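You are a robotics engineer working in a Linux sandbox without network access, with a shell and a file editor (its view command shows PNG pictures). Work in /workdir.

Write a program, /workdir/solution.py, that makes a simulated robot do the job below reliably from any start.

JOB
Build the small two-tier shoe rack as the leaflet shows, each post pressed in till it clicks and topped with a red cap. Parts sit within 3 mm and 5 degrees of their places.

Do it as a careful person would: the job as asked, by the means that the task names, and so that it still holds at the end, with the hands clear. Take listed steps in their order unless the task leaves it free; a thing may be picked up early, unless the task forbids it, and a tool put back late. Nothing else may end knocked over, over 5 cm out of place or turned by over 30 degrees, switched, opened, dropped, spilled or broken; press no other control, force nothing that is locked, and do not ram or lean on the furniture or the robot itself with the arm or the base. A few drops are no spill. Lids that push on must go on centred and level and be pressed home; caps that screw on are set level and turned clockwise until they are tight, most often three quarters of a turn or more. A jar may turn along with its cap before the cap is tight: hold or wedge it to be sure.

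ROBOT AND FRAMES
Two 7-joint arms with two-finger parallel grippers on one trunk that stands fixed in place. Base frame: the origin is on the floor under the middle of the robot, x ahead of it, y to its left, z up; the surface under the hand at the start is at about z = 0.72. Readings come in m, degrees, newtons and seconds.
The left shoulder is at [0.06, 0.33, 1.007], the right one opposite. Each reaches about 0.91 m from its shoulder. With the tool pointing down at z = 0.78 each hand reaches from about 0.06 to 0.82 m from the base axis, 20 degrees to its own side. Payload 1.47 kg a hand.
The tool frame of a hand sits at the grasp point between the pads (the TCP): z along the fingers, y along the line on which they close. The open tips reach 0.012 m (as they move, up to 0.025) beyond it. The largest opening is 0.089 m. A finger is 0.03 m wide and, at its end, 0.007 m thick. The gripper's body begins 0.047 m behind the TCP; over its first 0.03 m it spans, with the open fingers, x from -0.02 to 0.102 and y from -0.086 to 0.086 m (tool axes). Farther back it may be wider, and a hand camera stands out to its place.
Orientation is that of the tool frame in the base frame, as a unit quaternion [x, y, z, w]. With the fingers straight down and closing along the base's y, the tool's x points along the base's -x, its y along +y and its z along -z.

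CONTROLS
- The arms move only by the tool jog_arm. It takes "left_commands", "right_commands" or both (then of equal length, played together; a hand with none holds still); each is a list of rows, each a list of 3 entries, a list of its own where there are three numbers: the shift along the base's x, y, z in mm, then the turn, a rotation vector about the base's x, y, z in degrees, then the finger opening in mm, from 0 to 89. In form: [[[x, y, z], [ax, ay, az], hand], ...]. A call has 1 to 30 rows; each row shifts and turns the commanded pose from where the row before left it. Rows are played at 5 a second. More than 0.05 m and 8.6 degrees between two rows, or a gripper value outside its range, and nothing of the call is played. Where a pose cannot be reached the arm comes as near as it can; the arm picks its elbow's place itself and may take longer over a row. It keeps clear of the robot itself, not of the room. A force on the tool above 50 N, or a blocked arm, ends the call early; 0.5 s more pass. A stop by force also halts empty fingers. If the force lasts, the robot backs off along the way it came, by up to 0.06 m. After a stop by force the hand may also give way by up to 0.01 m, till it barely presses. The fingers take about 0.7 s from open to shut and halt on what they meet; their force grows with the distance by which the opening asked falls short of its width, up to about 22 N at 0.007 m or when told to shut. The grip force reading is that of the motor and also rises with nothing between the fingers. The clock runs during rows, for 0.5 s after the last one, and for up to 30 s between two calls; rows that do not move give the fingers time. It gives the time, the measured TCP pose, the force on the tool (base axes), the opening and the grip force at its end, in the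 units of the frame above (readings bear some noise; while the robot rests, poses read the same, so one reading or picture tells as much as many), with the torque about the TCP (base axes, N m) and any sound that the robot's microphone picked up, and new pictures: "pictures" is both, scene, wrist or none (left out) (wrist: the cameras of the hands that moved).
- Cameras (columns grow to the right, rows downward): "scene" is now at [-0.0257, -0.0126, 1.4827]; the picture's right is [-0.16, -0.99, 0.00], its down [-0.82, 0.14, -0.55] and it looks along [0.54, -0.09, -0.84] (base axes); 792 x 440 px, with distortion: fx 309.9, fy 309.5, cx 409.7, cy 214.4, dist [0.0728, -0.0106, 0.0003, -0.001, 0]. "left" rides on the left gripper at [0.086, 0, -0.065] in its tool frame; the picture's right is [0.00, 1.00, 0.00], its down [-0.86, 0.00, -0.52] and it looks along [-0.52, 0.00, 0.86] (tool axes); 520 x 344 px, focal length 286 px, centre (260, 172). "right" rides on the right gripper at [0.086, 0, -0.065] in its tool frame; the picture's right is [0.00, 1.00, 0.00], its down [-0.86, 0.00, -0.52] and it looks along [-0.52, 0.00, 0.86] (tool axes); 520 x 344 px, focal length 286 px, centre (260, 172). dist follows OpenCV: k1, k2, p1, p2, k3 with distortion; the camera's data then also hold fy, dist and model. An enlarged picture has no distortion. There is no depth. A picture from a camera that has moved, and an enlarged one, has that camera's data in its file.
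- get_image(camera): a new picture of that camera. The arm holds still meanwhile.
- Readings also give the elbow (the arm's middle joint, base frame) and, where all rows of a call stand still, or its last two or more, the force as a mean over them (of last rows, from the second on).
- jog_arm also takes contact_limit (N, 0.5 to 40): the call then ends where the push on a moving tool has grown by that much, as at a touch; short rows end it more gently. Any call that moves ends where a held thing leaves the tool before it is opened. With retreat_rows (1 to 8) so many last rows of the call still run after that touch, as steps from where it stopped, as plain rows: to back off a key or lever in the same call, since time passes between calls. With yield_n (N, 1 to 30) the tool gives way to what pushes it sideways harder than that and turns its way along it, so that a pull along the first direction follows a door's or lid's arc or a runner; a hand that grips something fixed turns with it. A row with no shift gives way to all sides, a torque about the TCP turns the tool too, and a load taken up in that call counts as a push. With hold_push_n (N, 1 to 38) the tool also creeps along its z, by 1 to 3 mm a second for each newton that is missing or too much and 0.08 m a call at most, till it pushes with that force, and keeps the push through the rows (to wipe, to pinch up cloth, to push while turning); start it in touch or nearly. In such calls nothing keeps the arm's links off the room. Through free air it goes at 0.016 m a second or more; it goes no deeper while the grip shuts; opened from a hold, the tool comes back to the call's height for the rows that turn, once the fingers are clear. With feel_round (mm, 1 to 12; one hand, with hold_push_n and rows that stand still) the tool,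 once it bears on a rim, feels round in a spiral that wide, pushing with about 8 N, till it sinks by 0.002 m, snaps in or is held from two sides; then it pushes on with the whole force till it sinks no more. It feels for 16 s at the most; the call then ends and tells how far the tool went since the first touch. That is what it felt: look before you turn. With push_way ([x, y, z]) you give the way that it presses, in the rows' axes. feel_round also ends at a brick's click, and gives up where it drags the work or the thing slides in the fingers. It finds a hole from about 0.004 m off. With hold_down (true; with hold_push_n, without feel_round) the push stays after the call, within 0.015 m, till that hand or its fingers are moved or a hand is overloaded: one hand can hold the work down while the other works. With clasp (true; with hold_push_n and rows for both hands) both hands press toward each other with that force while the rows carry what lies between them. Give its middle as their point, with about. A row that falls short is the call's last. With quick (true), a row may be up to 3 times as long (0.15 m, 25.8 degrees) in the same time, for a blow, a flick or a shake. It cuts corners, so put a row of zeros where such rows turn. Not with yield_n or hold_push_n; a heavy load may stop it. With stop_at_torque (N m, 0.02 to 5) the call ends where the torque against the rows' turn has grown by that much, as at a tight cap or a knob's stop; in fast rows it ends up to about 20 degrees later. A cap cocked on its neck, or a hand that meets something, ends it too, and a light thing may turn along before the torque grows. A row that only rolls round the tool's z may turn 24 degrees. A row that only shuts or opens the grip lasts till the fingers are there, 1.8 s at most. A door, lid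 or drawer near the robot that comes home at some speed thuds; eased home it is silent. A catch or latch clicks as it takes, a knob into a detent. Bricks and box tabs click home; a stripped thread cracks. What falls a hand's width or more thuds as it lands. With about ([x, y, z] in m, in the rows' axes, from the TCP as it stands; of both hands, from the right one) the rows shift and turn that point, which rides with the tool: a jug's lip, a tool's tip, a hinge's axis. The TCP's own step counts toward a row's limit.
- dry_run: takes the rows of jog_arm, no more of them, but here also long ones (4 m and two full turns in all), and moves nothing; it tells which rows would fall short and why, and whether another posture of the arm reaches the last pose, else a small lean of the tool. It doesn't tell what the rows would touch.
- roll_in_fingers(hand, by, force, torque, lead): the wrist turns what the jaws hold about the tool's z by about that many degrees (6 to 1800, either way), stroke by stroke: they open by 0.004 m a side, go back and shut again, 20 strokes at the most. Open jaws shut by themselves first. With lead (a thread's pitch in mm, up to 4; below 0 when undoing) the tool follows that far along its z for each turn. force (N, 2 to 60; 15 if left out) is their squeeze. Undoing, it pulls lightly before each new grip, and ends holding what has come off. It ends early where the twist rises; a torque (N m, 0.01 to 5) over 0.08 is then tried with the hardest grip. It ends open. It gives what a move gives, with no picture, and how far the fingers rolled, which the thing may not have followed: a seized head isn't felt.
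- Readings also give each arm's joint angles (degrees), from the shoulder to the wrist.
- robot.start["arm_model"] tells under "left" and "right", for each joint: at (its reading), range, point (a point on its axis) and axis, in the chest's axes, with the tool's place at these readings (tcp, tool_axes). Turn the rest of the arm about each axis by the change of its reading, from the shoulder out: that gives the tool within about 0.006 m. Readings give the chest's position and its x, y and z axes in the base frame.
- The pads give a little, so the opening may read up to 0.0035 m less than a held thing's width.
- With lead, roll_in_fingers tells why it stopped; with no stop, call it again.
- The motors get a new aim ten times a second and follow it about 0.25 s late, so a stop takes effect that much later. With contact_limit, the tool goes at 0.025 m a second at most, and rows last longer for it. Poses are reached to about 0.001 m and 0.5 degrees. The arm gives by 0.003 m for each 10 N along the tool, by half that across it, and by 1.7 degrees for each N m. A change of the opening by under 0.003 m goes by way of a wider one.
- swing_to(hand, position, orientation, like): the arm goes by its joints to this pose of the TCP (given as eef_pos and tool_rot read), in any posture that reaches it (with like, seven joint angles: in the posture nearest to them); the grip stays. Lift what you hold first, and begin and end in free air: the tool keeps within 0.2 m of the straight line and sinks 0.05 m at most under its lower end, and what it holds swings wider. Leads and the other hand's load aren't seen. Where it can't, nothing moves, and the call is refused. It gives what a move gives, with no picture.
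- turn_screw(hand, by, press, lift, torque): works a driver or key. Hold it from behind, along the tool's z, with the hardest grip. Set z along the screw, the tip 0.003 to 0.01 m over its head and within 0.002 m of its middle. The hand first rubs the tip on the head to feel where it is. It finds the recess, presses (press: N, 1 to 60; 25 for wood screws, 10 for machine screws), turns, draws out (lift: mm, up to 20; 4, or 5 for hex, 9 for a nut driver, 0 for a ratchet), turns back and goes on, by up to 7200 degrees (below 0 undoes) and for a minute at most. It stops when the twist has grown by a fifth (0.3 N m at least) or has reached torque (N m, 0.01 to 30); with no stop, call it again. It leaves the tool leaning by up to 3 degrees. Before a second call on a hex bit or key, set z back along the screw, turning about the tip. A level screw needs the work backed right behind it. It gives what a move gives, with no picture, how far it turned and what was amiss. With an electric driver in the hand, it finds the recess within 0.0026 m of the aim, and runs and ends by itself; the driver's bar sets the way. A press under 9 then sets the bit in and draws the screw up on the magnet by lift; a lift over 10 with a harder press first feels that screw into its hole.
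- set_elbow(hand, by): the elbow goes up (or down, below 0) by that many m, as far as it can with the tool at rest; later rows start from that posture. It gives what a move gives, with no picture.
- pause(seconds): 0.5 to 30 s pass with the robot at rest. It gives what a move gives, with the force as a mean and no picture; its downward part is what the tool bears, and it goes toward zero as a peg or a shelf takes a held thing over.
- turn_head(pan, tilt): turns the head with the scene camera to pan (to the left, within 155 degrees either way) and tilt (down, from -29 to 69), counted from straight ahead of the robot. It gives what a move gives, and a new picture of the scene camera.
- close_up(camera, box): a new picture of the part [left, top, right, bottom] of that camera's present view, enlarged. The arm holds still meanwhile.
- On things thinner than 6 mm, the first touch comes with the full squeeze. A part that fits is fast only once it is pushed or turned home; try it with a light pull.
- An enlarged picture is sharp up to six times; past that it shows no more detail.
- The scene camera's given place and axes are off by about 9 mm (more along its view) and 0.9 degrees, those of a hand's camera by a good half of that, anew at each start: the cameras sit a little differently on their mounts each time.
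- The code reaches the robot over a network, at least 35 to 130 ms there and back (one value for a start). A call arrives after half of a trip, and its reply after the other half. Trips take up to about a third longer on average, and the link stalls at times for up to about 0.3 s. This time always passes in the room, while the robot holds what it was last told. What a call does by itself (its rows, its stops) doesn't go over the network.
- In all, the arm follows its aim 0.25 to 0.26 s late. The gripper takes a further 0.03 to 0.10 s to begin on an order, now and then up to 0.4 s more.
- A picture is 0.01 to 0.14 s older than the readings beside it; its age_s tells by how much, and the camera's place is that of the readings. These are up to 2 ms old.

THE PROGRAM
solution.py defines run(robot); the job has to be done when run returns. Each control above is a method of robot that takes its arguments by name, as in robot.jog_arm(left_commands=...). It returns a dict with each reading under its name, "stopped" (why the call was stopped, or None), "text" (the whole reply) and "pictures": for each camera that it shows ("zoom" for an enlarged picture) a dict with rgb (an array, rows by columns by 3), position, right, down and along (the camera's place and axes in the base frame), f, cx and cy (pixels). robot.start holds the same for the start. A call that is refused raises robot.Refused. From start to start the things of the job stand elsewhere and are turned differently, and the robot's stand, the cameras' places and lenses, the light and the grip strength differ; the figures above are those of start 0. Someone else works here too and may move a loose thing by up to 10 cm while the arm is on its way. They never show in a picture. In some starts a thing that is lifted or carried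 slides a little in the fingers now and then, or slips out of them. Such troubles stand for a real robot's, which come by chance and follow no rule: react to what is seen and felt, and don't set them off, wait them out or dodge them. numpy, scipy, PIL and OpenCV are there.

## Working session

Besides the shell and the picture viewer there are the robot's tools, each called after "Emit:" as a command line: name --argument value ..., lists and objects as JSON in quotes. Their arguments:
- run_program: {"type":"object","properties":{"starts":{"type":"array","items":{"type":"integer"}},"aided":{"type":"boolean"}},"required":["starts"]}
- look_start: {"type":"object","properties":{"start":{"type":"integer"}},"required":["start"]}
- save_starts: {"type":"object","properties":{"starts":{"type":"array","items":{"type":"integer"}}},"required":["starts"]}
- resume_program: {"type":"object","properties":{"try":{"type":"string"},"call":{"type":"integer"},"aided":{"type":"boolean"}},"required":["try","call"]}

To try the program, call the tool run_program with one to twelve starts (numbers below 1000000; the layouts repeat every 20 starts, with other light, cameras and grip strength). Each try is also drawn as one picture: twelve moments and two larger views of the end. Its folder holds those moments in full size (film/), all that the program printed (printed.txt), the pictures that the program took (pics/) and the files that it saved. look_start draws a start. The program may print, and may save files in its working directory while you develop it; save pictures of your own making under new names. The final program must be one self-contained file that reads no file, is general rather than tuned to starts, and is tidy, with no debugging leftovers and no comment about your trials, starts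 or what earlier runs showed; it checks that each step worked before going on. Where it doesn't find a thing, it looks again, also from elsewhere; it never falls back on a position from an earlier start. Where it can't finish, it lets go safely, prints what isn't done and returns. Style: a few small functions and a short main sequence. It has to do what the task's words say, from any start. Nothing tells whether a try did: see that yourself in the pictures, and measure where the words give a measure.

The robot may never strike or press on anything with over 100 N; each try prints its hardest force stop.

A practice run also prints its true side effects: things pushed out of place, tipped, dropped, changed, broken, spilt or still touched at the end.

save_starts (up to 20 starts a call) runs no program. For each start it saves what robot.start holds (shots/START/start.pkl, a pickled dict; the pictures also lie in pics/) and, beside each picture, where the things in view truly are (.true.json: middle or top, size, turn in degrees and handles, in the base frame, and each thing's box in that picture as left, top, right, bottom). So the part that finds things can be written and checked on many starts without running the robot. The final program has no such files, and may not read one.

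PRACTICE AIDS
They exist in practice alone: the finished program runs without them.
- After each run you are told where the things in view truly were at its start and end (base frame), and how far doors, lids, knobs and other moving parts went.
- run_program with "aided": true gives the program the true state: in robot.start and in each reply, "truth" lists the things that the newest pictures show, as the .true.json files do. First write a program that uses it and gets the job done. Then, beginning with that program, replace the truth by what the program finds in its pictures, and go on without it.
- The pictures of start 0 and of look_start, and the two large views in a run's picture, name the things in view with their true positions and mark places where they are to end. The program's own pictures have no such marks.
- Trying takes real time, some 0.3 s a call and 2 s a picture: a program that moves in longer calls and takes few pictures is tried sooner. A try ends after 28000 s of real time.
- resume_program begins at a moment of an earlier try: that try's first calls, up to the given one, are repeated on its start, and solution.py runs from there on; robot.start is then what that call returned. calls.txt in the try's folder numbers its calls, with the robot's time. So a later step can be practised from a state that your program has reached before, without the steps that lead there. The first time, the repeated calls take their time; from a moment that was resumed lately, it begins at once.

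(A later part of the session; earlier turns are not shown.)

```bash
cd /workdir; cat src/1_parts.py src/2_*.py
```

```text
"""Builds the two-tier shoe rack in the leaflet's order: posts, rails, rods, caps.

Parts are found by fitting their outlines to the pictures. Each is looked at before it is
taken, measured again in the fingers, lowered gently into its place and then checked.
Lengths are in metres, angles in degrees, and a pose is a 4 x 4 matrix.
"""
from contextlib import suppress
from copy import copy
from dataclasses import dataclass, field
from functools import cached_property, partial
from itertools import permutations, product

import cv2
import numpy as np
from numpy.linalg import inv, norm
from scipy import ndimage
from scipy.spatial.transform import Rotation


class Setback(Exception):
    """A step went wrong in a way that a fresh look and another try may mend."""


# ---------------------------------------------------------------- geometry

X, Y, Z = np.eye(3)


def pose(position=(0, 0, 0), turn=(0, 0, 0)):
    frame = np.eye(4)
    frame[:3, :3] = Rotation.from_rotvec(turn, degrees=True).as_matrix()
    frame[:3, 3] = position
    return frame


def pose_of_axes(position, *axes):
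    frame = pose(position)
    frame[:3, :3] = Rotation.from_matrix(np.column_stack(axes)).as_matrix()
    return frame


def apply(frame, points):
    return np.asarray(points) @ np.swapaxes(frame[..., :3, :3], -1, -2) + frame[..., None, :3, 3]


def shifted(frame, shift):
    moved = frame.copy()
    moved[..., :3, 3] += shift
    return moved


def turn_between(start, end):
    return Rotation.from_matrix(end[:3, :3] @ start[:3, :3].T).as_rotvec(degrees=True)


def towards(start, end, share):
    """The pose that lies this share of the way from start to end."""
    turned = pose(turn=share * turn_between(start, end)) @ shifted(start, -start[:3, 3])
    return shifted(turned, (1 - share) * start[:3, 3] + share * end[:3, 3])


def distance(one, other):
    return norm(one[:3, 3] - other[:3, 3])


def unit(vectors):
    return vectors / np.maximum(norm(vectors, axis=-1, keepdims=True), 1e-9)


def dot(a, b):
    return (a * b).sum(-1)


def box(xs, ys, zs):
    return np.array(list(product(xs, ys, zs)), float)


def chain(start, end, radius, step=0.012):
    """A row of balls, each as (x, y, z, radius)."""
    centres = np.linspace(start, end, int(norm(np.subtract(end, start)) / step) + 2)
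    return np.column_stack([centres, np.full(len(centres), radius)])


def ring(count=24):
    angles = np.linspace(0, 2 * np.pi, count, endpoint=False)
    return np.outer(np.cos(angles), Y) + np.outer(np.sin(angles), Z)


def lathe(*profile):
    """The corners of a body of revolution about x, from (x, radius) pairs."""
    return np.vstack([x * X + radius * ring() for x, radius in profile])


# ---------------------------------------------------------------- the parts


@dataclass(eq=False)
class Shape:
    """What a camera sees of a thing."""
    pieces: list                                # convex bodies whose outline shows
    blanks: list = field(default_factory=list)  # convex bodies that only hide
    marks: list = field(default_factory=list)   # edges on its faces: (point, tangent, facing)
    colour: str = "dark"


@dataclass(eq=False)
class Kind:
    """A kind of part. Its long axis is x, about its middle."""
    name: str
    shape: Shape
    half: float       # half its length
    radius: float
    width: float      # where it is gripped
    opening: float    # of the fingers, before and after
    pinch: float      # where along x it is gripped
    depth: float      # how far the fingertips go down past that point
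    slack: float      # how much less will do where they meet something
    engage: float     # how far it slides into its place
    push: float       # the force that sets it home, N
    heights: tuple    # of its middle over the board as it rests: as delivered, then elsewhere
    seats: list       # its places, in the lower tier's frame
    looseness: tuple = (1.5, 4)  # how far it may lean and turn from a guess at how it lies
    round: bool = True
    holder: list = field(default_factory=list)  # the stand it comes in, as balls about its foot

    @property
    def bulk(self):
        """A box round it, as its x, y and z ranges."""
        return [((-self.half, self.half), *[(-self.radius, self.radius)] * 2)]


@dataclass(eq=False)
class Part:
    kind: Kind
    pose: np.ndarray

    @property
    def stands(self):
        return abs(self.pose[2, 0]) > 0.9

    @property
    def shape(self):
        return STANDING_POST if self.kind is POST and self.stands else self.kind.shape

    def bodies(self):
        return [apply(self.pose, body) for body in self.shape.pieces + self.shape.blanks]

    def spine(self):
        """Its two ends and its middle."""
        return apply(self.pose, np.outer((-1, 0, 1), self.kind.half * X))

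    def balls(self):
        reach = self.kind.half - self.kind.radius / 2
        return chain(*apply(self.pose, [-reach * X, reach * X]), self.kind.radius)


UPRIGHT = pose(turn=-90 * Y)
HALF_TURN = pose(turn=180 * Z)
CORNERS = [(0.105, 0.14), (-0.105, 0.14), (0.105, -0.14), (-0.105, -0.14)]
NOTCHES = (0.066, 0.022, -0.022, -0.066)
NOTCH_HALF = 0.0086
ROD_STEEL = 0.1365  # half the length of a rod between its black tips


def tier_shape():
    """The lower tier, about the point on the board under its middle."""
    bar = np.vstack([box((-0.116, 0.116), (-0.0108, 0.0108), (0.024,)),
                     box((-0.115, 0.115), (-0.01, 0.01), (0.0012,)),
                     box((-0.1177, 0.1177), (-0.0108, 0.0108), (0.004, 0.0222)),
                     box((-0.116, 0.116), (-0.0126, 0.0126), (0.004, 0.0222))])
    socket = apply(UPRIGHT, lathe((0.022, 0.0127), (0.0413, 0.0127), (0.042, 0.012)))
    return Shape([bar + y * Y for y in (-0.14, 0.14)] + [socket + (x, y, 0) for x, y in CORNERS],
                 [box((x - 0.006, x + 0.006), (-0.128, 0.128), (0.007, 0.019)) for x in NOTCHES])


def post_shape():
    return Shape([lathe((-0.0815, 0.0054), (-0.0795, 0.0074), (-0.0645, 0.0074)),
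                  lathe((-0.0645, 0.0114), (-0.0615, 0.0114), (-0.053, 0.0096)),
                  lathe((-0.053, 0.0096), (0.0405, 0.0096)),
                  lathe((0.039, 0.0096), (0.042, 0.0114), (0.0455, 0.0114)),
                  lathe((0.0455, 0.0074), (0.0795, 0.0074), (0.0815, 0.0054))])


def rail_shape():
    """A rail with its notches on top, open towards +y."""
    ends = sorted([-0.118, 0.118] + [x + s * NOTCH_HALF for x in NOTCHES for s in (-1, 1)])
    side, top = 0.0131, 0.0105
    pieces = [box((ends[0], ends[-1]), (-side, side), (-top, -0.003)),
              box((ends[0], ends[-1]), (-side, -0.003), (-top, top))]
    return Shape(pieces + [box(ends[i:i + 2], (-side, side), (-top, top)) for i in range(0, 10, 2)])


def rod_shape():
    """A steel rod, known by its two black tips."""
    tips = [lathe((s * ROD_STEEL, 0.0063), (s * 0.1417, 0.0063), (s * 0.1427, 0.0053)) for s in (-1, 1)]
    marks = [(s * ROD_STEEL * X + 0.0062 * out, np.cross(out, -s * X), out)
             for s in (-1, 1) for out in ring(32)]
    return Shape(tips, [lathe((-ROD_STEEL, 0.0061), (ROD_STEEL, 0.0061))], marks)


def cap_shape():
    """A cap, open towards -x."""
    return Shape([lathe((-0.0116, 0.0119), (0.006, 0.0119), (0.0085, 0.0108), (0.0102, 0.0084),
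                        (0.0113, 0.0056), (0.012, 0.001))], colour="red")


TIER = tier_shape()
STANDING_POST = Shape(post_shape().pieces[1:])  # its foot is down a hole
LEAFLET = Shape([box((0, 0.002), (-0.21, 0.21), (0, 0.297))], colour="pale")
POST = Kind("post", post_shape(), half=0.0815, radius=0.0114, width=0.0148, opening=0.036,
            pinch=0.0625, depth=0.015, slack=0.009, engage=0.017, push=9,
            heights=(0.0825, 0.0114, 0.0004, 0.03), looseness=(8, 4),
            seats=[pose((x, y, 0.1065)) @ UPRIGHT for x, y in CORNERS],
            holder=[chain((-0.03, y, 0.009), (0.03, y, 0.009), 0.009) for y in (-0.008, 0.008)])
RAIL = Kind("rail", rail_shape(), half=0.118, radius=0.013, width=0.026, opening=0.032,
            pinch=0, depth=0.009, slack=0.012, engage=0.036, push=7,
            heights=(0.0108, -0.0002, 0.026), round=False,
            seats=[pose((0, 0.14, 0.163), 180 * Z), pose((0, -0.14, 0.163))])
ROD = Kind("rod", rod_shape(), half=0.1427, radius=0.0063, width=0.0122, opening=0.026,
           pinch=0, depth=0.013, slack=0.009, engage=0.014, push=5,
           heights=(0.016, 0.0063, -0.0047, 0.028, 0.18),
           seats=[pose((x, 0, 0.1663), 90 * Z) for x in NOTCHES],
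           holder=[chain((x, -0.018, 0.008), (x, 0.018, 0.008), 0.008) for x in (-0.09, 0.09)])
CAP = Kind("cap", cap_shape(), half=0.0116, radius=0.012, width=0.0236, opening=0.036,
           pinch=0, depth=0.0095, slack=0.006, engage=0.014, push=10,
           heights=(0.0116, 0.0006), looseness=(1.5, 20),
           seats=[pose((x, y, 0.1855)) @ UPRIGHT for x, y in CORNERS])
STEPS = (POST, RAIL, ROD, CAP)


# ---------------------------------------------------------------- fitting outlines to pictures

EDGE_NOISE = 0.0004
REACHES = (0.008, 0.004, 0.002, 0.0012)              # how far edges are sought, round by round
FLAT_SLACK = (0.01, 0.01, 0.0002, 0.05, 0.05, 3)     # how well a resting thing's pose is known,
FIRM_GRIP = (0.0007, 0.0002, 0.0015, 0.1, 0.4, 0.1)  # a held one's,
SLID_GRIP = (0.008, 0.0003, 0.008, 0.2, 0.4, 0.2)    # once it has slid between the pads,
SWUNG_GRIP = (0.008, 0.0003, 0.008, 0.2, 8, 0.2)     # and once it has also swung


class View:
    """An undistorted picture, its camera's pose, and what spoils parts of it."""

    def __init__(self, picture, mount):
        rgb = picture["rgb"].astype(np.float32)
        self.light = {"dark": cv2.GaussianBlur(rgb.mean(2), (0, 0), 0.8),
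                      "red": cv2.GaussianBlur(100 - 100 * redness(rgb), (0, 0), 0.8),
                      "pale": cv2.GaussianBlur(255 - rgb[..., 2], (0, 0), 0.8)}
        self.colourful = np.ptp(rgb, axis=2) > 0.28 * rgb.max(2) + 10
        self.size = np.array(rgb.shape[1::-1])
        self.focal = picture["f"]
        self.centre = np.array([picture["cx"], picture["cy"]]) - 0.5
        self.given = camera_pose(picture)
        self.pose = self.given @ mount
        self.covered = self.mask([])    # by the robot
        self.cluttered = self.mask([])  # by other parts
        self.printed = self.mask([])    # with pictures of parts, which a search must pass over

    def pixels(self, points):
        """Where points of the camera's frame show."""
        return self.centre + self.focal * points[..., :2] / np.maximum(points[..., 2:], 0.01)

    def project(self, points):
        return self.pixels((points - self.pose[:3, 3]) @ self.pose[:3, :3])

    def point_at(self, pixel, height):
        ray = self.pose[:3, :3] @ np.append((pixel - self.centre) / self.focal, 1)
        return self.pose[:3, 3] + ray * (height - self.pose[2, 3]) / ray[2]

    def mask(self, outlines, grow=0):
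        mask = np.zeros(self.size[::-1], np.uint8)
        for corners in outlines:
            hull = cv2.convexHull(np.clip(corners * 16, -1e7, 1e7).astype(np.int32))
            cv2.fillConvexPoly(mask, hull, 1, shift=4)
        return cv2.dilate(mask, np.ones((2 * grow + 1,) * 2, np.uint8))

    def shows(self, points):
        """Whether these points lie in the picture with nothing known in the way."""
        return not sample(self.covered | self.cluttered, self.project(points), 1).any()

    def mask_of(self, bodies, grow=2):
        ahead = [b for b in bodies if ((b - self.pose[:3, 3]) @ self.pose[:3, 2]).max() > 0.01]
        return self.mask([self.project(body) for body in ahead], grow)

    @cached_property
    def darkness(self):
        """How much darker each spot is than the ground around it, from 0 to 1."""
        width = int(0.09 * self.focal / (self.pose[2, 3] - 0.7)) | 1
        grey = self.light["dark"] + 1
        ground = cv2.morphologyEx(grey, cv2.MORPH_CLOSE, np.ones((width, width), np.uint8))
        return 1 - grey / ground

    @cached_property
    def edge_maps(self):
        """For each of 16 directions, how steeply the picture turns lighter that way near by."""
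        down, right = np.gradient(np.log(self.light["dark"] + 15))
        steep, angle = np.hypot(down, right), np.arctan2(down, right)
        width = 2 * round(0.0025 * self.focal / (self.pose[2, 3] - 0.65)) + 1
        return np.array([cv2.dilate(steep * (np.cos(angle - way) > 0.94), np.ones((width, width)))
                         for way in np.arange(16) * np.pi / 8])


def camera_pose(picture):
    return pose_of_axes(picture["position"], picture["right"], picture["down"], picture["along"])


def redness(rgb):
    red, green, blue = np.moveaxis(rgb, -1, 0)
    return (red - np.maximum(green, blue)) / (red + 12)


def sample(image, pixels, outside=0, order=0):
    return ndimage.map_coordinates(image, [pixels[..., 1], pixels[..., 0]], order=order,
                                   cval=outside)


def hull_samples(corners, pixels, spacing=3):
    """Evenly spaced points on a convex body's outline, with their outward normals."""
    first = cv2.convexHull(pixels.astype(np.float32), returnPoints=False)[:, 0]
    second = np.roll(first, -1)
    sides = pixels[second] - pixels[first]
    run = np.append(0, np.cumsum(norm(sides, axis=1)))
    spacing = max(spacing, run[-1] / 400)
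    steps = np.arange(spacing / 2, run[-1], spacing)
    k = np.searchsorted(run, steps) - 1
    share = ((steps - run[k]) / np.diff(run)[k])[:, None]
    points = corners[first[k]] * (1 - share) + corners[second[k]] * share
    return points, unit(sides[k, ::-1] * (1, -1))


def visible_edges(shape, view, seen):
    """The shape's points on edges that should show, and their normals to the light side."""
    def shows(points):
        return view.pixels(apply(seen, points))

    points, normals = map(np.vstack, zip(*[hull_samples(p, shows(p)) for p in shape.pieces]))
    spoilt = view.mask([shows(body) for body in shape.pieces + shape.blanks])
    if shape.colour == "dark":
        spoilt |= view.cluttered
    free = sample(spoilt, shows(points) + 2.5 * normals, 1) == 0
    points, normals = points[free], normals[free]
    if shape.marks:
        at, tangent, facing = np.swapaxes(np.array(shape.marks, float), 0, 1)
        front = dot(unit(facing), unit(inv(seen)[:3, 3] - at)) > 0.2
        along = unit(shows(at + 1e-4 * tangent) - shows(at))
        points = np.vstack([points, at[front]])
        normals = np.vstack([normals, along[front, ::-1] * (-1, 1)])
    pixels = shows(points)
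    inside = (pixels > 4).all(1) & (pixels < view.size - 5).all(1)
    keep = inside & (sample(view.covered, pixels, 1) == 0)
    return points[keep], normals[keep]


@dataclass
class Edges:
    """Points of a shape and the picture's edges that were matched to them."""
    points: np.ndarray
    normals: np.ndarray
    pixels: np.ndarray
    scale: np.ndarray     # metres a pixel
    strength: np.ndarray  # of the step in brightness; 0 where there is none
< truncated lines 362-367 >
...pe, view, seen, reach):
    """Finds, within reach of each edge of the shape, the best step from dark to light."""
    points, normals = visible_edges(shape, view, seen)
    placed = apply(seen, points)
    pixels, scale = view.pixels(placed), placed[:, 2] / view.focal
    span = np.clip(reach / np.median(scale), 2.5, 80) if len(points) else 2.5
    offsets = np.arange(-span - 1.5, span + 1.6, 0.5)
    lines = pixels[:, None] + offsets[:, None] * normals[:, None]
    profile = sample(view.light[shape.colour], lines, np.nan, order=1)
    slope = np.nan_to_num((profile[:, 3:] - profile[:, :-3]) / (profile[:, 3:] + 15))
    offsets = (offsets[3:] + offsets[:-3]) / 2
    peak = (slope[:, 1:-1] >= slope[:, :-2]) & (slope[:, 1:-1] >= slope[:, 2:])
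    merit = peak * slope[:, 1:-1] * np.exp(-0.5 * (offsets[1:-1] / span) ** 2)
    rows, k = np.arange(len(points)), merit.argmax(1) + 1
    rise = np.nan_to_num(profile[:, 3:] - profile[:, :-3])
    a, b, c = (rise[rows, k + i] for i in (-1, 0, 1))
    offset = offsets[k] + 0.25 * np.clip((a - c) / np.minimum(a - 2 * b + c, -1e-6), -4, 4)
    strength = np.where(merit[rows, k - 1] > 0.035, slope[rows, k], 0)
    return Edges(points, normals, pixels + offset[:, None] * normals, scale, strength)


def align(shape, views, model, slack, reaches, matched=None):
    """Finds the unknowns for which model(unknowns), the shape's pose in each camera, fits best.

    Each round matches edges within its reach; the first uses those given as matched, if any.
    """
    values, ones = np.zeros(len(slack)), np.eye(len(slack))
    for reach in reaches:
        found = matched or [match_edges(shape, view, seen, reach)
                            for view, seen in zip(views, model(values * slack))]
        matched = None
        worth = np.concatenate([(e.strength > 0) * min(1, 40 / max(len(e.scale), 1)) for e in found])

        def misfits(guess):
            return np.concatenate([edges.misfit(view, seen) for edges, view, seen
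                                   in zip(found, views, model(guess * slack))]) / EDGE_NOISE

        for _ in range(3):
            now = misfits(values)
            slopes = np.array([(misfits(values + 1e-3 * one) - now) / 1e-3 for one in ones])
            weighted = slopes * worth / (1 + (now * EDGE_NOISE * 4 / reach) ** 2)
            values = values - np.linalg.solve(weighted @ slopes.T + ones, weighted @ now + values)
    return values * slack


def support(shape, frame, views, among=None):
    """The share of the shape's visible edges, or of those picked, that the pictures bear out."""
    agree = []
    for view in views:
        seen = inv(view.pose) @ frame
        edges = match_edges(shape, view, seen, 0.002)
        close = abs(edges.misfit(view, seen)) < np.maximum(0.0008, edges.scale)
        score = close * np.minimum(edges.strength / 0.05, 1)
        agree += list(score[among(edges)] if among else score)
    return sum(agree) / max(len(agree), 6 if among else 12)


def nudge(values):
    return pose(values[:3], values[3:6])


def fit(shape, start, views, slack, axes=None, reaches=REACHES):
    """Refines a pose. The slack is three shifts and three turns, in the given axes."""
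    axes = pose(start[:3, 3]) if axes is None else axes
    held, cameras = inv(axes) @ start, [inv(view.pose) @ axes for view in views]

    def model(values):
        moved = nudge(values) @ held
        return [camera @ moved for camera in cameras]

    return axes @ nudge(align(shape, views, model, np.array(slack), reaches)) @ held


def best_fit(shape, starts, views, slack, enough=0.8, **options):
    """Fits from one start after another until one is good. Gives the best pose and its support."""
    best = None, -1
    for start in starts:
        frame = fit(shape, start, views, slack, **options)
        best = max(best, (frame, support(shape, frame, views)), key=lambda found: found[1])
        if best[1] >= enough:
            break
    return best


# ---------------------------------------------------------------- searching pictures


def grid(middle, half_x, half_y, height, step=0.003):
    xs, ys = (np.arange(-half, half, step) for half in (half_x, half_y))
    return box(xs + middle[0], ys + middle[1], (height,))


def edge_score(view, points, tangent, outward, clear=0.14):
    """For each row of points, how clearly the picture turns lighter outward across it, 0 to 1."""
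    pixels = view.project(points)
    step, out = (view.project(points + 1e-3 * way[:, None]) - pixels for way in (tangent, outward))
    normal = step[..., ::-1] * (1, -1)
    normal *= np.sign(dot(normal, out))[..., None]
    way = np.round(np.arctan2(normal[..., 1], normal[..., 0]) * 8 / np.pi) % 16
    steep = ndimage.map_coordinates(view.edge_maps, [way, pixels[..., 1], pixels[..., 0]], order=0)
    unknown = sample(view.cluttered, pixels + 3 * unit(normal))
    return np.where(unknown, 0.4, np.minimum(steep / clear, 1)).mean(1)


def stick_scores(kind, view, middles, stance):
    """How well the picture's edges show the flanks and the ends of sticks with these middles."""
    corners = np.vstack(Part(kind, shifted(stance, -stance[:3, 3])).bodies())
    axis, sight = np.tile(stance[:3, 0], (len(middles), 1)), middles - view.pose[:3, 3]
    side = unit(np.cross(axis, sight))
    tip, facing = unit(np.cross(sight, side)), np.cross(axis, side)
    along = np.outer(np.linspace(-0.8, 0.8, 12), kind.half * axis[0])

    def line(out, sign):
        points = middles + out * side * (out * side @ corners.T).max(1, keepdims=True)
        return edge_score(view, points[:, None] + along, axis, sign * side,
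                          0.07 if kind is ROD else 0.14)

    def end(outward):
        corner = corners[(outward @ corners.T).argmax(1)]
        points = middles + corner - dot(corner, side)[:, None] * side
        return edge_score(view, points[:, None], side, outward)

    ends = [end(tip), end(-tip)]
    if kind is not ROD:
        return (line(1, 1) + line(-1, -1)) / 2, np.mean(ends, axis=0)
    # On shiny steel any two edges count that run all along it, and so do the tips' inner ends.
    lines = np.sort([line(out, sign) for out in (-1, 0, 1) for sign in (1, -1)], axis=0)
    ends += [edge_score(view, (middles + s * ROD_STEEL * axis + kind.radius * facing)[:, None],
                        side, -s * axis) for s in (1, -1)]
    return lines[-2:].mean(0), np.mean(ends, axis=0)


def stick_guesses(kind, view, middles, stances, count):
    """The likeliest poses of a stick with dark ends, from its possible middles and orientations."""
    dark = np.uint8((view.darkness > 0.3) & (view.covered == 0))
    bare = dark & (view.cluttered == 0)
    scored = []
    for stance in stances:
        spots, axis = middles, stance[:3, 0]
        reach, top = (kind.half - 0.003) * axis, 0.006 * (1 - abs(axis[2])) * Z
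        for end in (reach, -reach):
            spots = spots[sample(dark, view.project(spots + end + top)) > 0]
        probes = np.linspace(-reach, reach, 2 if kind is ROD else 8) + top
        spots = spots[sample(bare, view.project(spots[:, None] + probes)).mean(1) >= 0.5]
        if len(spots):
            flanks, ends = stick_scores(kind, view, spots, stance)
            scores = flanks * ends if kind is ROD else 0.8 * flanks + 0.2 * ends
            scored += [(scores[k], shifted(stance, spots[k])) for k in np.flatnonzero(scores > 0.45)]
    guesses = []
    for _, frame in sorted(scored, key=lambda entry: -entry[0]):
        if all(distance(frame, other) > 0.02 for other in guesses):
            guesses.append(frame)
        if len(guesses) == count:
            break
    return guesses


def belief(part, view):
    """How sure it is that a part fitted to a view is real; over 0.5 it is taken to be."""
    kind, share = part.kind, support(part.shape, part.pose, [view])
    if kind is CAP:
        return share + 0.1
    if kind is ROD:
        tips = support(part.shape, part.pose, [view], lambda e: abs(e.points[:, 0]) > ROD_STEEL + 0.001)
        flanks = stick_scores(ROD, view, part.pose[None, :3, 3], part.pose)[0][0]
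        return share * flanks - (0.1 if tips > 0.5 else 0.3)
    inside = view.mask_of(part.bodies(), 0) > 0
    shown = inside & (view.covered == 0) & (view.cluttered == 0)
    if (shown.sum() <= 0.5 * inside.sum() or np.percentile(view.darkness[shown], 25) < 0.2
            or view.colourful[shown].mean() > 0.5):
        return 0
    ends = support(part.shape, part.pose, [view], lambda e: abs(e.points[:, 0]) > 0.75 * kind.half)
    if kind is POST and not part.stands:  # it may lie across other things, which hide its ends
        return 0.7 * share + 0.3 * ends - 0.15
    return min(share, ends)


def red_guesses(view, height):
    """The middles of red blobs of a cap's size."""
    red = (view.light["red"] < 58) & (view.covered == 0) & (view.printed == 0)
    _, _, stats, centres = cv2.connectedComponentsWithStats(red.astype(np.uint8))
    spots = []
    for (_, _, width, tall, area), centre in zip(stats[1:], centres[1:]):
        spot = view.point_at(centre, height)
        size = np.sqrt(area) * ((spot - view.pose[:3, 3]) @ view.pose[:3, 2]) / view.focal
        if 0.009 < size < 0.042 and area > 0.3 * max(width, tall) ** 2:
            spots.append(spot)
    return spots


def cap_end_agrees(frame, view):
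    """Whether the end of a cap that faces the camera shows a dark bore just if it should."""
    facing = frame[:3, 0] @ unit(view.pose[:3, 3] - frame[:3, 3])
    bore, rim = (np.median(sample(view.light["dark"], view.project(apply(frame, lathe((x, radius))))))
                 for x, radius in [(np.sign(facing) * CAP.half, r) for r in (0.005, 0.0095)])
    return abs(facing) < 0.3 or (bore < 0.7 * rim) == (facing < 0)


def notch_evidence(frame, views):
    """How much more uneven a rail's top looks where its notches should be than opposite them."""
    lines = np.array([[box(x + np.linspace(-0.011, 0.011, 23), (y,), (0.0105,)) for x in NOTCHES]
                      for y in (0.0075, -0.0075)])
    evidence = []
    for view in views:
        pixels = view.project(apply(frame, lines))
        uneven = np.ptp(np.log(sample(view.light["dark"], pixels, order=1) + 15), axis=-1)
        evidence += list((uneven[0] - uneven[1])[sample(view.covered, pixels, 1).max((0, 2)) == 0])
    return np.median(evidence) if len(evidence) > 1 else 0


def refit(part, views, board):
    """The loose part as these views show it, and its support. It takes two to tell its height."""
    kind, frames, stereo = part.kind, [part.pose], len(views) > 1

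    def fitted(start, rise):
        lean, turn = (0.3, 0.1) if Part(kind, start).stands else kind.looseness
        return fit(part.shape, start, views, (0.01, 0.01, rise, lean, lean, turn))

    def merit(frame):
        if kind is CAP:
            return (support(kind.shape, frame, views) + 0.03 * frame[2, 0]
                    + 0.25 * sum(cap_end_agrees(frame, view) for view in views))
        return notch_evidence(frame, views) if kind is RAIL else support(part.shape, frame, views)

    if kind is RAIL or kind is POST and not part.stands:
        frames.append(part.pose @ HALF_TURN)
    if kind is CAP and stereo:
        stances = [UPRIGHT, inv(UPRIGHT)] + [pose(turn=yaw * Z) for yaw in range(0, 360, 30)]
        frames = [shifted(stance, part.pose[:3, 3]) for stance in stances]
    frame = max((fitted(start, 0.01 if stereo else 0.0002) for start in frames), key=merit)
    drop = min((frame[2, 3] - board - height for height in kind.heights), key=abs)
    if stereo and abs(drop) < 0.002:
        frame = fitted(shifted(frame, -drop * Z), 0.0002)
    return Part(kind, frame), support(part.shape, frame, views)


def look_alikes(part, eye):
    """Poses that look much like the part's from this eye but lie aside, lower, higher or aslant."""
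    upward = (eye - part.pose[:3, 3]) / (eye[2] - part.pose[2, 3])
    shifts = [0 * X, -upward, upward, X, -X, Y, -Y, 2.2 * upward]
    poses = [shifted(part.pose, 0.011 * shift) for shift in shifts]
    if part.kind is CAP or part.stands:
        return poses
    for first, second in sorted(permutations((-0.011, 0, 0.012, 0.026, 0.045), 2), key=norm):
        tail, head = part.spine()[::2] + np.outer((first, second), upward)
        along = unit(head - tail)
        across = unit(np.cross(Z, along))
        poses.append(pose_of_axes((tail + head) / 2, along, across, np.cross(along, across)))
    return poses


def pin_down(part, views, eye, board):
    """The part as two close views show it, or None. Each view may be off by a few millimetres."""
    best, most = None, 0.4
    for start in look_alikes(part, eye):
        seen, share = refit(Part(part.kind, start), views, board)
        if share > most:
            singles = [Part(part.kind, fit(seen.shape, seen.pose, [view], (0.002,) * 3 + (0.1,) * 3,
                                           reaches=(0.005, 0.002, 0.0012))) for view in views]
            apart = np.mean([support(one.shape, one.pose, [view]) for one, view in zip(singles, views)])
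            if (share > 0.62 or apart > 0.8) and max(map(belief, singles, views)) > 0.5:
                best, most = seen, share
        if most > 0.8:
            break
    return best


def fit_held(shape, start, views, slack, pads, reaches):
    """Like fit, but each view may also be a little off to one side. Gives the support too."""
    def placed(values):
        return pads @ nudge(values) @ inv(pads) @ start

    def model(values):
        frame = placed(values)
        return [shifted(inv(view.pose) @ frame, aside * X) for view, aside in zip(views, values[6:])]

    values = align(shape, views, model, np.append(slack, (0.0002, 0.001)[:len(views)]), reaches)
    mended = [copy(view) for view in views]
    for view, aside in zip(mended, values[6:]):
        view.pose = view.pose @ pose(-aside * X)
    return placed(values), support(shape, placed(values), mended)


def held_pose(kind, tool, grip, views):
    """A held part's pose and its support. A fit in which it has moved must be clearly better."""
    pads, best, most = tool @ pose(0.013 * Z), tool @ grip, -1
    slides = product((0, 0.006, -0.006, 0.013, -0.013), (0, 0.005, 0.011), (0,))
    swings = product((0, 0.012, -0.012, 0.03, -0.03), (0, 0.01), (0, 6, -6, 14, -14))
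    for slack, handicap, slips, reaches in ((FIRM_GRIP, 0, [(0, 0, 0)], REACHES[1:]),
                                            (SLID_GRIP, 0.05, slides, REACHES[1:]),
                                            (SWUNG_GRIP, 0.11, swings, REACHES)):
        for x, z, swing in sorted(slips, key=lambda slip: norm(np.multiply(slip, (100, 100, 0.15)))):
            if most > 0.95 - handicap:
                break
            start = pads @ pose((x, 0, z), swing * Y) @ inv(pads) @ tool @ grip
            frame, share = fit_held(kind.shape, start, views, slack, pads, reaches)
            if share - handicap > most:
                best, most = frame, share - handicap
    return best, most
```

```bash
cd /workdir; cat src/3_*.py src/4_*.py
```

```text
# ---------------------------------------------------------------- the arms

SIDES = {"left": 1, "right": -1}
DOWN = pose(turn=180 * Y)
HAND_CAMERA = pose_of_axes((0.086, 0, -0.065), Y, (-0.856, 0, -0.517), (-0.517, 0, 0.856))
UPPER_ARM, FOREARM, WRIST_OFFSET, TOOL_LENGTH = 0.2977, 0.3511, 0.076, 0.247
WIDE_OPEN = 0.089
REST_JOINTS = [-20, -30, -28, 127, -14, 80, 18]


def tool_turn(yaw, tilt=0):
    """Fingers down, turned about the vertical, then tilted towards the camera's side."""
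    return pose(turn=yaw * Z) @ DOWN @ pose(turn=tilt * Y)


def finger_boxes(opening):
    """The fingers as boxes in the tool's frame, each as its x, y and z ranges."""
    gap, tip = opening / 2, 0.025 - 0.013 * (opening / WIDE_OPEN) ** 3
    steps = [(0.015, 0.008, tip - 0.02, tip), (0.015, 0.02, -0.03, tip - 0.02),
             (0.02, 0.042, -0.06, tip - 0.04)]
    return [((-half, half), sorted((s * gap, s * (gap + thick))), (top, end))
            for half, thick, top, end in steps for s in (-1, 1)]


def hand_boxes(opening):
    return finger_boxes(opening) + [((-0.025, 0.025), (-0.066, 0.066), (-0.1, -0.045)),
                                    ((-0.043, 0.043), (-0.058, 0.058), (-0.3, -0.1)),
                                    ((-0.062, -0.03), (-0.02, 0.02), (-0.15, -0.08)),
                                    ((0.03, 0.107), (-0.025, 0.025), (-0.125, -0.044))]


def box_gaps(frames, boxes, balls):
    """For each frame, the least gap between its boxes and the balls."""
    boxes = np.array(boxes, np.float32)
    local = abs(apply(inv(frames), balls[:, :3]).astype(np.float32)[:, :, None] - boxes.mean(2))
    beyond = local - np.ptp(boxes, axis=2) / 2
    gaps = norm(np.maximum(beyond, 0), axis=-1) + np.minimum(beyond.max(-1), 0)
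    return (gaps.min(2) - balls[:, 3]).min(1)


class Rig:
    """The robot, its latest readings, and how its cameras truly sit on their mounts."""

    def __init__(self, robot):
        self.robot = robot
        self.readings = dict(robot.start)
        self.pictures = dict(robot.start["pictures"])
        self.mounts = {camera: pose() for camera in ("scene", *SIDES)}
        self.hands = [Hand(self, side) for side in SIDES]
        self.sounds = []
        self.overloads = 0

    def call(self, control, **arguments):
        try:
            reply = getattr(self.robot, control)(**arguments)
        except self.robot.Refused as reason:
            raise Setback(f"{control} was refused ({reason})") from reason
        self.readings.update(reply)
        self.pictures.update(reply.get("pictures") or {})
        self.sounds.append(str(reply.get("heard", "")))
        self.overloads += "passed its limit" in str(reply.get("stopped"))
        return reply

    def clicked(self):
        return any("snap" in sound or "click" in sound for sound in self.sounds)

    def view(self, camera, points):
        """A new picture, enlarged as far as it can be with these points in it."""
        whole = dict(self.pictures[camera])
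        if camera in SIDES:
            frame = self.hand(camera).pose @ HAND_CAMERA
            whole.update(zip(("right", "down", "along", "position"), frame[:3].T))
        wide = View(whole, self.mounts[camera])
        pixels = np.clip(wide.project(np.asarray(points)), 0, wide.size)
        half = np.clip(np.max((np.ptp(pixels, axis=0) + 16) / wide.size), 1 / 6, 1) * wide.size / 2
        middle = np.clip((pixels.min(0) + pixels.max(0)) / 2, half, wide.size - half)
        corners = np.round([*(middle - half), *(middle + half)], 1).tolist()
        view = View(self.call("close_up", camera=camera, box=corners)["pictures"]["zoom"],
                    self.mounts[camera])
        view.camera = camera
        hands = [self.hand(camera)] if camera in SIDES else self.hands
        view.covered = view.mask_of([b for hand in hands for b in hand.bodies(camera in SIDES)], 3)
        return view

    def hand(self, side):
        return next(hand for hand in self.hands if hand.side == side)


class Hand:
    """One arm: its geometry and its plain moves."""

    def __init__(self, rig, side):
        self.rig, self.side, self.sign = rig, side, SIDES[side]
        chest = pose_of_axes(rig.readings["chest position"], *rig.readings["chest axes"])
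        self.shoulder = apply(chest, [rig.readings["arm_model"][side]["point"][0]])[0]
        self.rest = shifted(tool_turn(180 + 60 * self.sign), (0.25, 0.62 * self.sign, 1.05))
        self.asked = WIDE_OPEN

    def reading(self, name):
        return np.array(self.rig.readings[f"{self.side}_{name}"])

    @property
    def pose(self):
        turn = Rotation.from_quat(self.reading("tool_rot")).as_rotvec(degrees=True)
        return pose(self.reading("eef_pos"), turn)

    def bodies(self, fingers_only):
        opening = float(self.reading("opening"))
        boxes = finger_boxes(opening) if fingers_only else hand_boxes(opening)
        bodies = [apply(self.pose, box(*ranges)) for ranges in boxes]
        if not fingers_only:
            ball = lathe((-0.05, 0.02), (-0.02, 0.05), (0.02, 0.05), (0.05, 0.02))
            wrist, elbow = self.posture(self.pose)[0], self.reading("elbow")
            outside = unit(np.cross(wrist - elbow, np.cross(elbow - self.shoulder, wrist - elbow)))
            bodies += [np.vstack([ball + wrist, ball + joint])
                       for joint in (apply(self.pose, [-TOOL_LENGTH * Z]), elbow + 0.085 * outside)]
        return bodies

    def posture(self, tools):
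        """For tool poses: the wrist's place, the reach to spare, and the last joint's twist."""
        along = tools[..., :3, 2]
        flange = tools[..., :3, 3] - TOOL_LENGTH * along
        level = unit((flange - self.shoulder) * (1, 1, 0))
        outward = unit(level - dot(level, along)[..., None] * along)
        wrist = flange - WRIST_OFFSET * outward
        spare = UPPER_ARM + FOREARM - norm(wrist - self.shoulder, axis=-1)
        twist = np.arctan2(dot(outward, tools[..., :3, 1]), dot(outward, tools[..., :3, 0]))
        return wrist, spare, np.degrees(twist)

    def route(self, targets, step=0.04):
        """The poses from here through the targets, turning the way that the wrist allows."""
        poses, twist = [self.pose], self.sign * self.reading("joint angles")[6]
        for end in targets:
            start, turn = poses[-1], turn_between(poses[-1], end)

            def leg(count, spin):
                shares = np.linspace(0, 1, count + 1)[:, None]
                turns = (Rotation.from_rotvec(shares * spin * Z, degrees=True)
                         * Rotation.from_rotvec(shares * turn, degrees=True))
                frames = np.tile(start, (count + 1, 1, 1))
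                frames[:, :3, :3] = turns.as_matrix() @ start[:3, :3]
                return shifted(frames, shares * (end[:3, 3] - start[:3, 3]))

            twists = np.unwrap(self.posture(leg(24, 0))[2], period=360)
            twist += twists[-1] - twists[0]
            spin = -360 * np.sign(twist) if abs(twist) > 184 else 0
            twist += spin
            fine = leg(24, spin)
            angle = sum(norm(turn_between(a, b)) for a, b in zip(fine, fine[1:]))
            poses += list(leg(int(max(distance(start, end) / step, angle / 7.5)) + 1, spin)[1:])
        return np.array(poses)

    def play(self, rows, **limits):
        """Plays rows of (shift, turn). Tells whether they all ran."""
        rows = [[(1000 * np.array(shift)).tolist(), np.array(turn, float).tolist(), 1000 * self.asked]
                for shift, turn in rows]
        return not any(self.rig.call("jog_arm", **{f"{self.side}_commands": rows[k:k + 30]},
                                     **limits)["stopped"] for k in range(0, len(rows), 30))

    def move(self, *targets, step=0.04):
        """Goes through the targets. Tells whether it arrived."""
        poses = self.route(targets, step)
        rows = [(b[:3, 3] - a[:3, 3], turn_between(a, b)) for a, b in zip(poses, poses[1:])]
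        return (self.play(rows) and distance(self.pose, poses[-1]) < 0.012
                and norm(turn_between(self.pose, poses[-1])) < 4)

    def settle(self, target):
        """Goes to a pose near by and takes out what error is left."""
        overloads, aim = self.rig.overloads, target
        for _ in range(4):
            self.move(aim, step=0.02)
            if self.rig.overloads > overloads:
                raise Setback("the hand met something")
            if distance(self.pose, target) < 0.0006 and norm(turn_between(self.pose, target)) < 0.2:
                return
            aim = towards(self.pose, target, 0.7)
        if distance(self.pose, target) > 0.004:
            raise Setback("the hand did not get where it should")

    def lower(self, drop, force, step):
        """Goes straight down until it feels this force. Tells whether it got all the way."""
        count = int(drop / step) + 1
        return self.play([(-drop / count * Z, 0 * Z)] * count, contact_limit=force)

    def press(self, force, slide=0 * Z, **feeling):
        """Presses down with this force for a moment. Tells whether the hand sank meanwhile."""
        height = self.pose[2, 3]
        self.play([(slide / 6, 0 * Z)] * 6, hold_push_n=force, push_way=[0, 0, -1], **feeling)
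        return self.pose[2, 3] < height - 0.005

    def fingers(self, opening):
        self.asked = opening
        self.play([(0 * Z, 0 * Z)] * 2)

    def holds(self, kind):
        return kind.width - 0.0035 < self.reading("opening") < 2 * kind.radius + 0.0035

    def unfold(self):
        """Swings to the resting pose, with the elbow up and the wrist untwisted."""
        if abs(self.reading("joint angles") - REST_JOINTS).max() > 15:
            with suppress(Setback):  # the arm can work on in the posture that it has
                self.rig.call("swing_to", hand=self.side, position=self.rest[:3, 3].tolist(),
                              orientation=Rotation.from_matrix(self.rest[:3, :3]).as_quat().tolist(),
                              like=REST_JOINTS)


# ---------------------------------------------------------------- what is where

BOARD_HEIGHT = 0.731
LYING = [pose(turn=yaw * Z) for yaw in range(0, 180, 2)]


class Bench:
    """The rack as far as it is built, the loose parts and the leaflet."""

    def __init__(self, rig):
        self.rig = rig
        self.rack = None     # the lower tier's pose
        self.origin = None   # its pose when first seen
        self.leaflet = None
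        self.built = []      # (kind, index of its seat)
        self.loose = []
        self.taken = []      # parts as they lay when they were picked up
        self.refuted = []    # finds that a close look did not bear out

    @property
    def board(self):
        return self.rack[2, 3]

    def open_seats(self, kind):
        return [k for k in range(len(kind.seats)) if (kind, k) not in self.built]

    def next_seat(self):
        """The first open seat in the leaflet's order, as (kind, index), or None."""
        return next(((kind, k) for kind in STEPS for k in self.open_seats(kind)), None)

    def built_parts(self):
        return [Part(kind, self.rack @ kind.seats[k]) for kind, k in self.built]

    def rack_shape(self):
        shape = Shape(list(TIER.pieces), list(TIER.blanks))
        for kind, k in self.built:
            bodies = shape.pieces if kind in (POST, RAIL) else shape.blanks
            bodies += Part(kind, kind.seats[k]).bodies()
        return shape

    def leaflet_bodies(self):
        return [] if self.leaflet is None else [apply(self.leaflet, LEAFLET.pieces[0])]

    def note_clutter(self, view, but=None, rack=True, steel=True):
        """Marks where other known things show in the view, with or without the bright steel rods."""
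        things = [(part.shape, part.pose) for part in self.loose if part is not but]
        things += [(self.rack_shape(), self.rack)] * rack
        bodies = [apply(frame, body) for shape, frame in things
                  for body in shape.pieces + shape.blanks * steel]
        view.cluttered = view.printed | view.mask_of(bodies, 1)
        return view

    def holders(self):
        """The stands that parts have been seen in, each as a frame and balls."""
        return [(shifted(self.origin, (part.pose - self.origin)[:3, 3] * (1, 1, 0)), balls)
                for part in self.loose + self.taken for balls in part.kind.holder
                if abs(part.pose[2, 3] - self.board - part.kind.heights[0]) < 0.004]

    def balls(self, but=None, holders=True):
        """Everything that a hand must keep clear of."""
        tier = [chain((-0.108, y, 0.012), (0.108, y, 0.012), 0.013) for y in (-0.14, 0.14)]
        tier += [chain((x, -0.13, 0.013), (x, 0.13, 0.013), 0.006, 0.02) for x in NOTCHES]
        tier += [[(x, y, 0.03, 0.013)] for x, y in CORNERS]
        groups = [(self.rack, np.vstack(tier))] + (self.holders() if holders else [])
        if self.leaflet is not None:
            groups += [(self.leaflet, chain((0.005, -0.205, z), (0.005, 0.205, z), 0.016, 0.03))
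                       for z in np.linspace(0.01, 0.29, 10)]
        balls = [np.column_stack([apply(frame, b[:, :3]), b[:, 3]]) for frame, b in groups]
        return np.vstack(balls + [part.balls() for part in self.built_parts() + self.loose
                                  if part is not but])

    def area(self, sideways=(-0.62, 0.56)):
        """The corners of the space in which parts may lie, or of a stretch of it."""
        return apply(self.origin, np.vstack([box((-0.27, 0.34), sideways, (0,)),
                                             box((0.2,), np.clip(sideways, -0.42, 0.2), (0.17,))]))

    def find_rack(self, view, middles):
        """Finds the lower tier by its two dark bars, in a view that may be off along its axis."""
        height, eye = middles[0, 2] - 0.012, view.pose[:3, 3]
        bars = [bar if bar[0, 0] > 0 else bar @ HALF_TURN
                for bar in stick_guesses(RAIL, view, middles, LYING, 10)]
        bars_and_ends = (lambda e: e.points[:, 1] > 0, lambda e: e.points[:, 1] < 0,
                         lambda e: abs(e.points[:, 0]) > 0.1)
        shape, best = self.rack_shape(), 0.6
        for bar, side, nearer in product(bars, (-1, 1), (0, 0.025, -0.025, 0.05, -0.05)):
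            guess = shifted(bar @ pose((0, 0.14 * side, -0.012)), nearer * (eye - bar[:3, 3]))
            frame = fit(shape, guess, [view], (0.01, 0.01, 0.01, 1, 1, 3))
            share = min(support(shape, frame, [view], among) for among in bars_and_ends)
            if share > best:
                yaw = np.degrees(np.arctan2(frame[1, 0], frame[0, 0]))
                self.rack, best = pose(view.point_at(view.project(frame[:3, 3]), height), yaw * Z), share
            if best > 0.85:
                break
        return best > 0.6

    def follow_rack(self, views):
        """Updates the rack's pose from the scene camera's view and a hand's. Either may mislead."""
        shape = self.rack_shape()
        starts = [self.rack @ pose((x, y, 0)) for x, y in product((0, 0.012, -0.012), repeat=2)]
        fits = [best_fit(shape, starts, some, FLAT_SLACK) for some in (views[:1], views, views[-1:])]
        good = [frame for (frame, share), least in zip(fits, (0.65, 0.55, 0.8)) if share > least]
        if good:
            self.rack = towards(good[0], good[:2][-1], 0.5)
        else:
            views[0].cluttered = views[0].mask([])
            if not self.find_rack(views[0], grid(self.rack[:2, 3], 0.2, 0.32, self.board + 0.012)):
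                raise Setback("the rack is not to be seen")
            self.rack = fit(shape, self.rack, views, FLAT_SLACK)
        return support(shape, self.rack, views)

    def calibrate(self, views, mount_slack, rack_slack, reaches, matched=None):
        """Fits the rack's pose and the mounts of the cameras named in mount_slack together."""
        cameras = list(mount_slack)

        def mount(values, camera):
            change = values[6 + 6 * cameras.index(camera):] if camera in cameras else np.zeros(6)
            return self.rig.mounts[camera] @ nudge(change)

        def model(values):
            rack = self.rack @ nudge(values)
            return [inv(view.given @ mount(values, view.camera)) @ rack for view in views]

        slack = np.concatenate([rack_slack] + [np.repeat(mount_slack[c], 3) for c in cameras])
        values = align(self.rack_shape(), views, model, slack, reaches, matched)
        self.rack = self.rack @ nudge(values)
        self.rig.mounts = {camera: mount(values, camera) for camera in self.rig.mounts}
        for view in views:
            view.pose = view.given @ self.rig.mounts[view.camera]
        return min(np.median([support(self.rack_shape(), self.rack, [view]) for view in views
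                              if view.camera == camera]) for camera in cameras)

    def rack_edges(self, view):
        """The rack's edges in a view whose camera may be well off its given place."""
        shifts = sorted(product(0.016 * np.arange(-3, 4), repeat=2), key=norm)
        frame, _ = best_fit(self.rack_shape(), [self.rack @ pose((x, y, 0)) for x, y in shifts],
                            [view], (0.01, 0.01, 0.01, 1, 1, 2), 0.7)
        return match_edges(self.rack_shape(), view, inv(view.pose) @ frame, 0.002)

    def find_leaflet(self, view):
        """Finds the leaflet that leans behind the rack."""
        starts = [self.rack @ pose((x, y, -0.011), yaw * Z) @ pose(turn=27 * Y)
                  for yaw, x, y in product((0, 9, -9), (0.19, 0.15, 0.23),
                                           (0, -0.04, 0.04, -0.08, 0.08, -0.12, 0.12))]
        frame, share = best_fit(LEAFLET, starts, [view], (0.03, 0.03, 0.001, 0.1, 2, 6), 0.9,
                                reaches=(0.03, 0.015, 0.008, 0.004, 0.002))
        self.leaflet = frame if share > 0.3 else starts[0]

    def survey(self, view, wanted):
        """Checks the loose parts that the view should show, and searches it for the missing ones.

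        Parts of the wanted kind are also sought where they may have fallen.
        """
        view.printed = view.mask_of(self.leaflet_bodies(), 1)
        for part in list(self.loose) if view.camera == "scene" else []:
            if self.note_clutter(view, but=part).shows(part.spine()):
                part.pose = fit(part.shape, part.pose, [view], FLAT_SLACK)
                if belief(part, view) < 0.6:
                    self.loose.remove(part)
        for kind, stances in ((POST, [UPRIGHT]), (RAIL, LYING), (ROD, LYING), (CAP, [UPRIGHT])):
            self.find_parts(kind, view, [(stances, kind.heights[0])], fallen=False)
        rests = [(LYING, height) for height in wanted.heights[1:]]
        if wanted is not CAP:
            leans = [pose(turn=np.degrees(rise / wanted.half) * Y) for rise in (0.015, -0.015)]
            rests.append(([stance @ lean for stance in LYING for lean in leans], 0.02))
        self.find_parts(wanted, view, rests, fallen=wanted is not CAP)

    def missing(self, kind):
        return len(self.open_seats(kind)) - len(self.loose_parts(kind))

    def loose_parts(self, kind):
        return [part for part in self.loose if part.kind is kind]

    def guesses(self, kind, view, stances, height):
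        low, high = self.area().min(0)[:2], self.area().max(0)[:2]
        if kind is CAP:
            view.covered |= view.mask_of([body for part in self.built_parts() if part.kind is CAP
                                          for body in part.bodies()], 4)
            return [shifted(UPRIGHT, spot) for spot in red_guesses(view, self.board + height)
                    if (low < spot[:2]).all() and (spot[:2] < high).all()]
        middles = grid((low + high) / 2, *(high - low) / 2, self.board + height)
        middles = middles[sample(view.covered | view.printed, view.project(middles), 1) == 0]
        return stick_guesses(kind, view, middles, stances, 16)

    def find_parts(self, kind, view, rests, fallen):
        """Adds the missing parts of a kind that fit the view well in one of these rests.

        A rest is stances and a height. One view cannot tell how high a fallen part lies.
        """
        count = None
        while self.missing(kind) > 0 and count != len(self.loose):
            count = len(self.loose)
            self.note_clutter(view)
            parts = [refit(Part(kind, guess), [view], self.board)[0]
                     for rest in rests for guess in self.guesses(kind, view, *rest)]
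            for part in sorted(parts, key=lambda part: -belief(part, view)):
                doubts = sum(other.kind is kind and distance(other.pose, part.pose) < 0.015
                             for other in self.refuted)
                if (self.missing(kind) > 0 and doubts < 2 and (fallen or not self.collides(part))
                        and belief(part, self.note_clutter(view)) > 0.5):
                    self.loose.append(part)

    def seated(self, kind, seat, views):
        """How well the views bear out that a seat is filled."""
        built, self.built = self.built, [entry for entry in self.built if entry != (kind, seat)]
        views = [self.note_clutter(view, rack=kind is not CAP) for view in views]
        self.built = built
        frame = fit(kind.shape, self.rack @ kind.seats[seat], views, (0.0003,) * 3 + (0.2,) * 3,
                    reaches=(0.002, 0.0012))
        if kind is RAIL and notch_evidence(frame, views) < 0:
            return 0
        return support(kind.shape, frame, views)

    def on_rack(self, part):
        """Whether some of a loose part lies on or in the rack, where it is in the way."""
        return (abs(apply(inv(self.rack), part.spine())[:, :2]) < (0.11, 0.15)).all(1).any()

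    def collides(self, part):
        """Whether the part would lie within another one."""
        mine, others = part.balls(), self.balls(but=part, holders=False)
        gaps = norm(mine[:, None, :3] - others[:, :3], axis=-1) - mine[:, None, 3] - others[:, 3]
        return gaps.min() < -0.008
```

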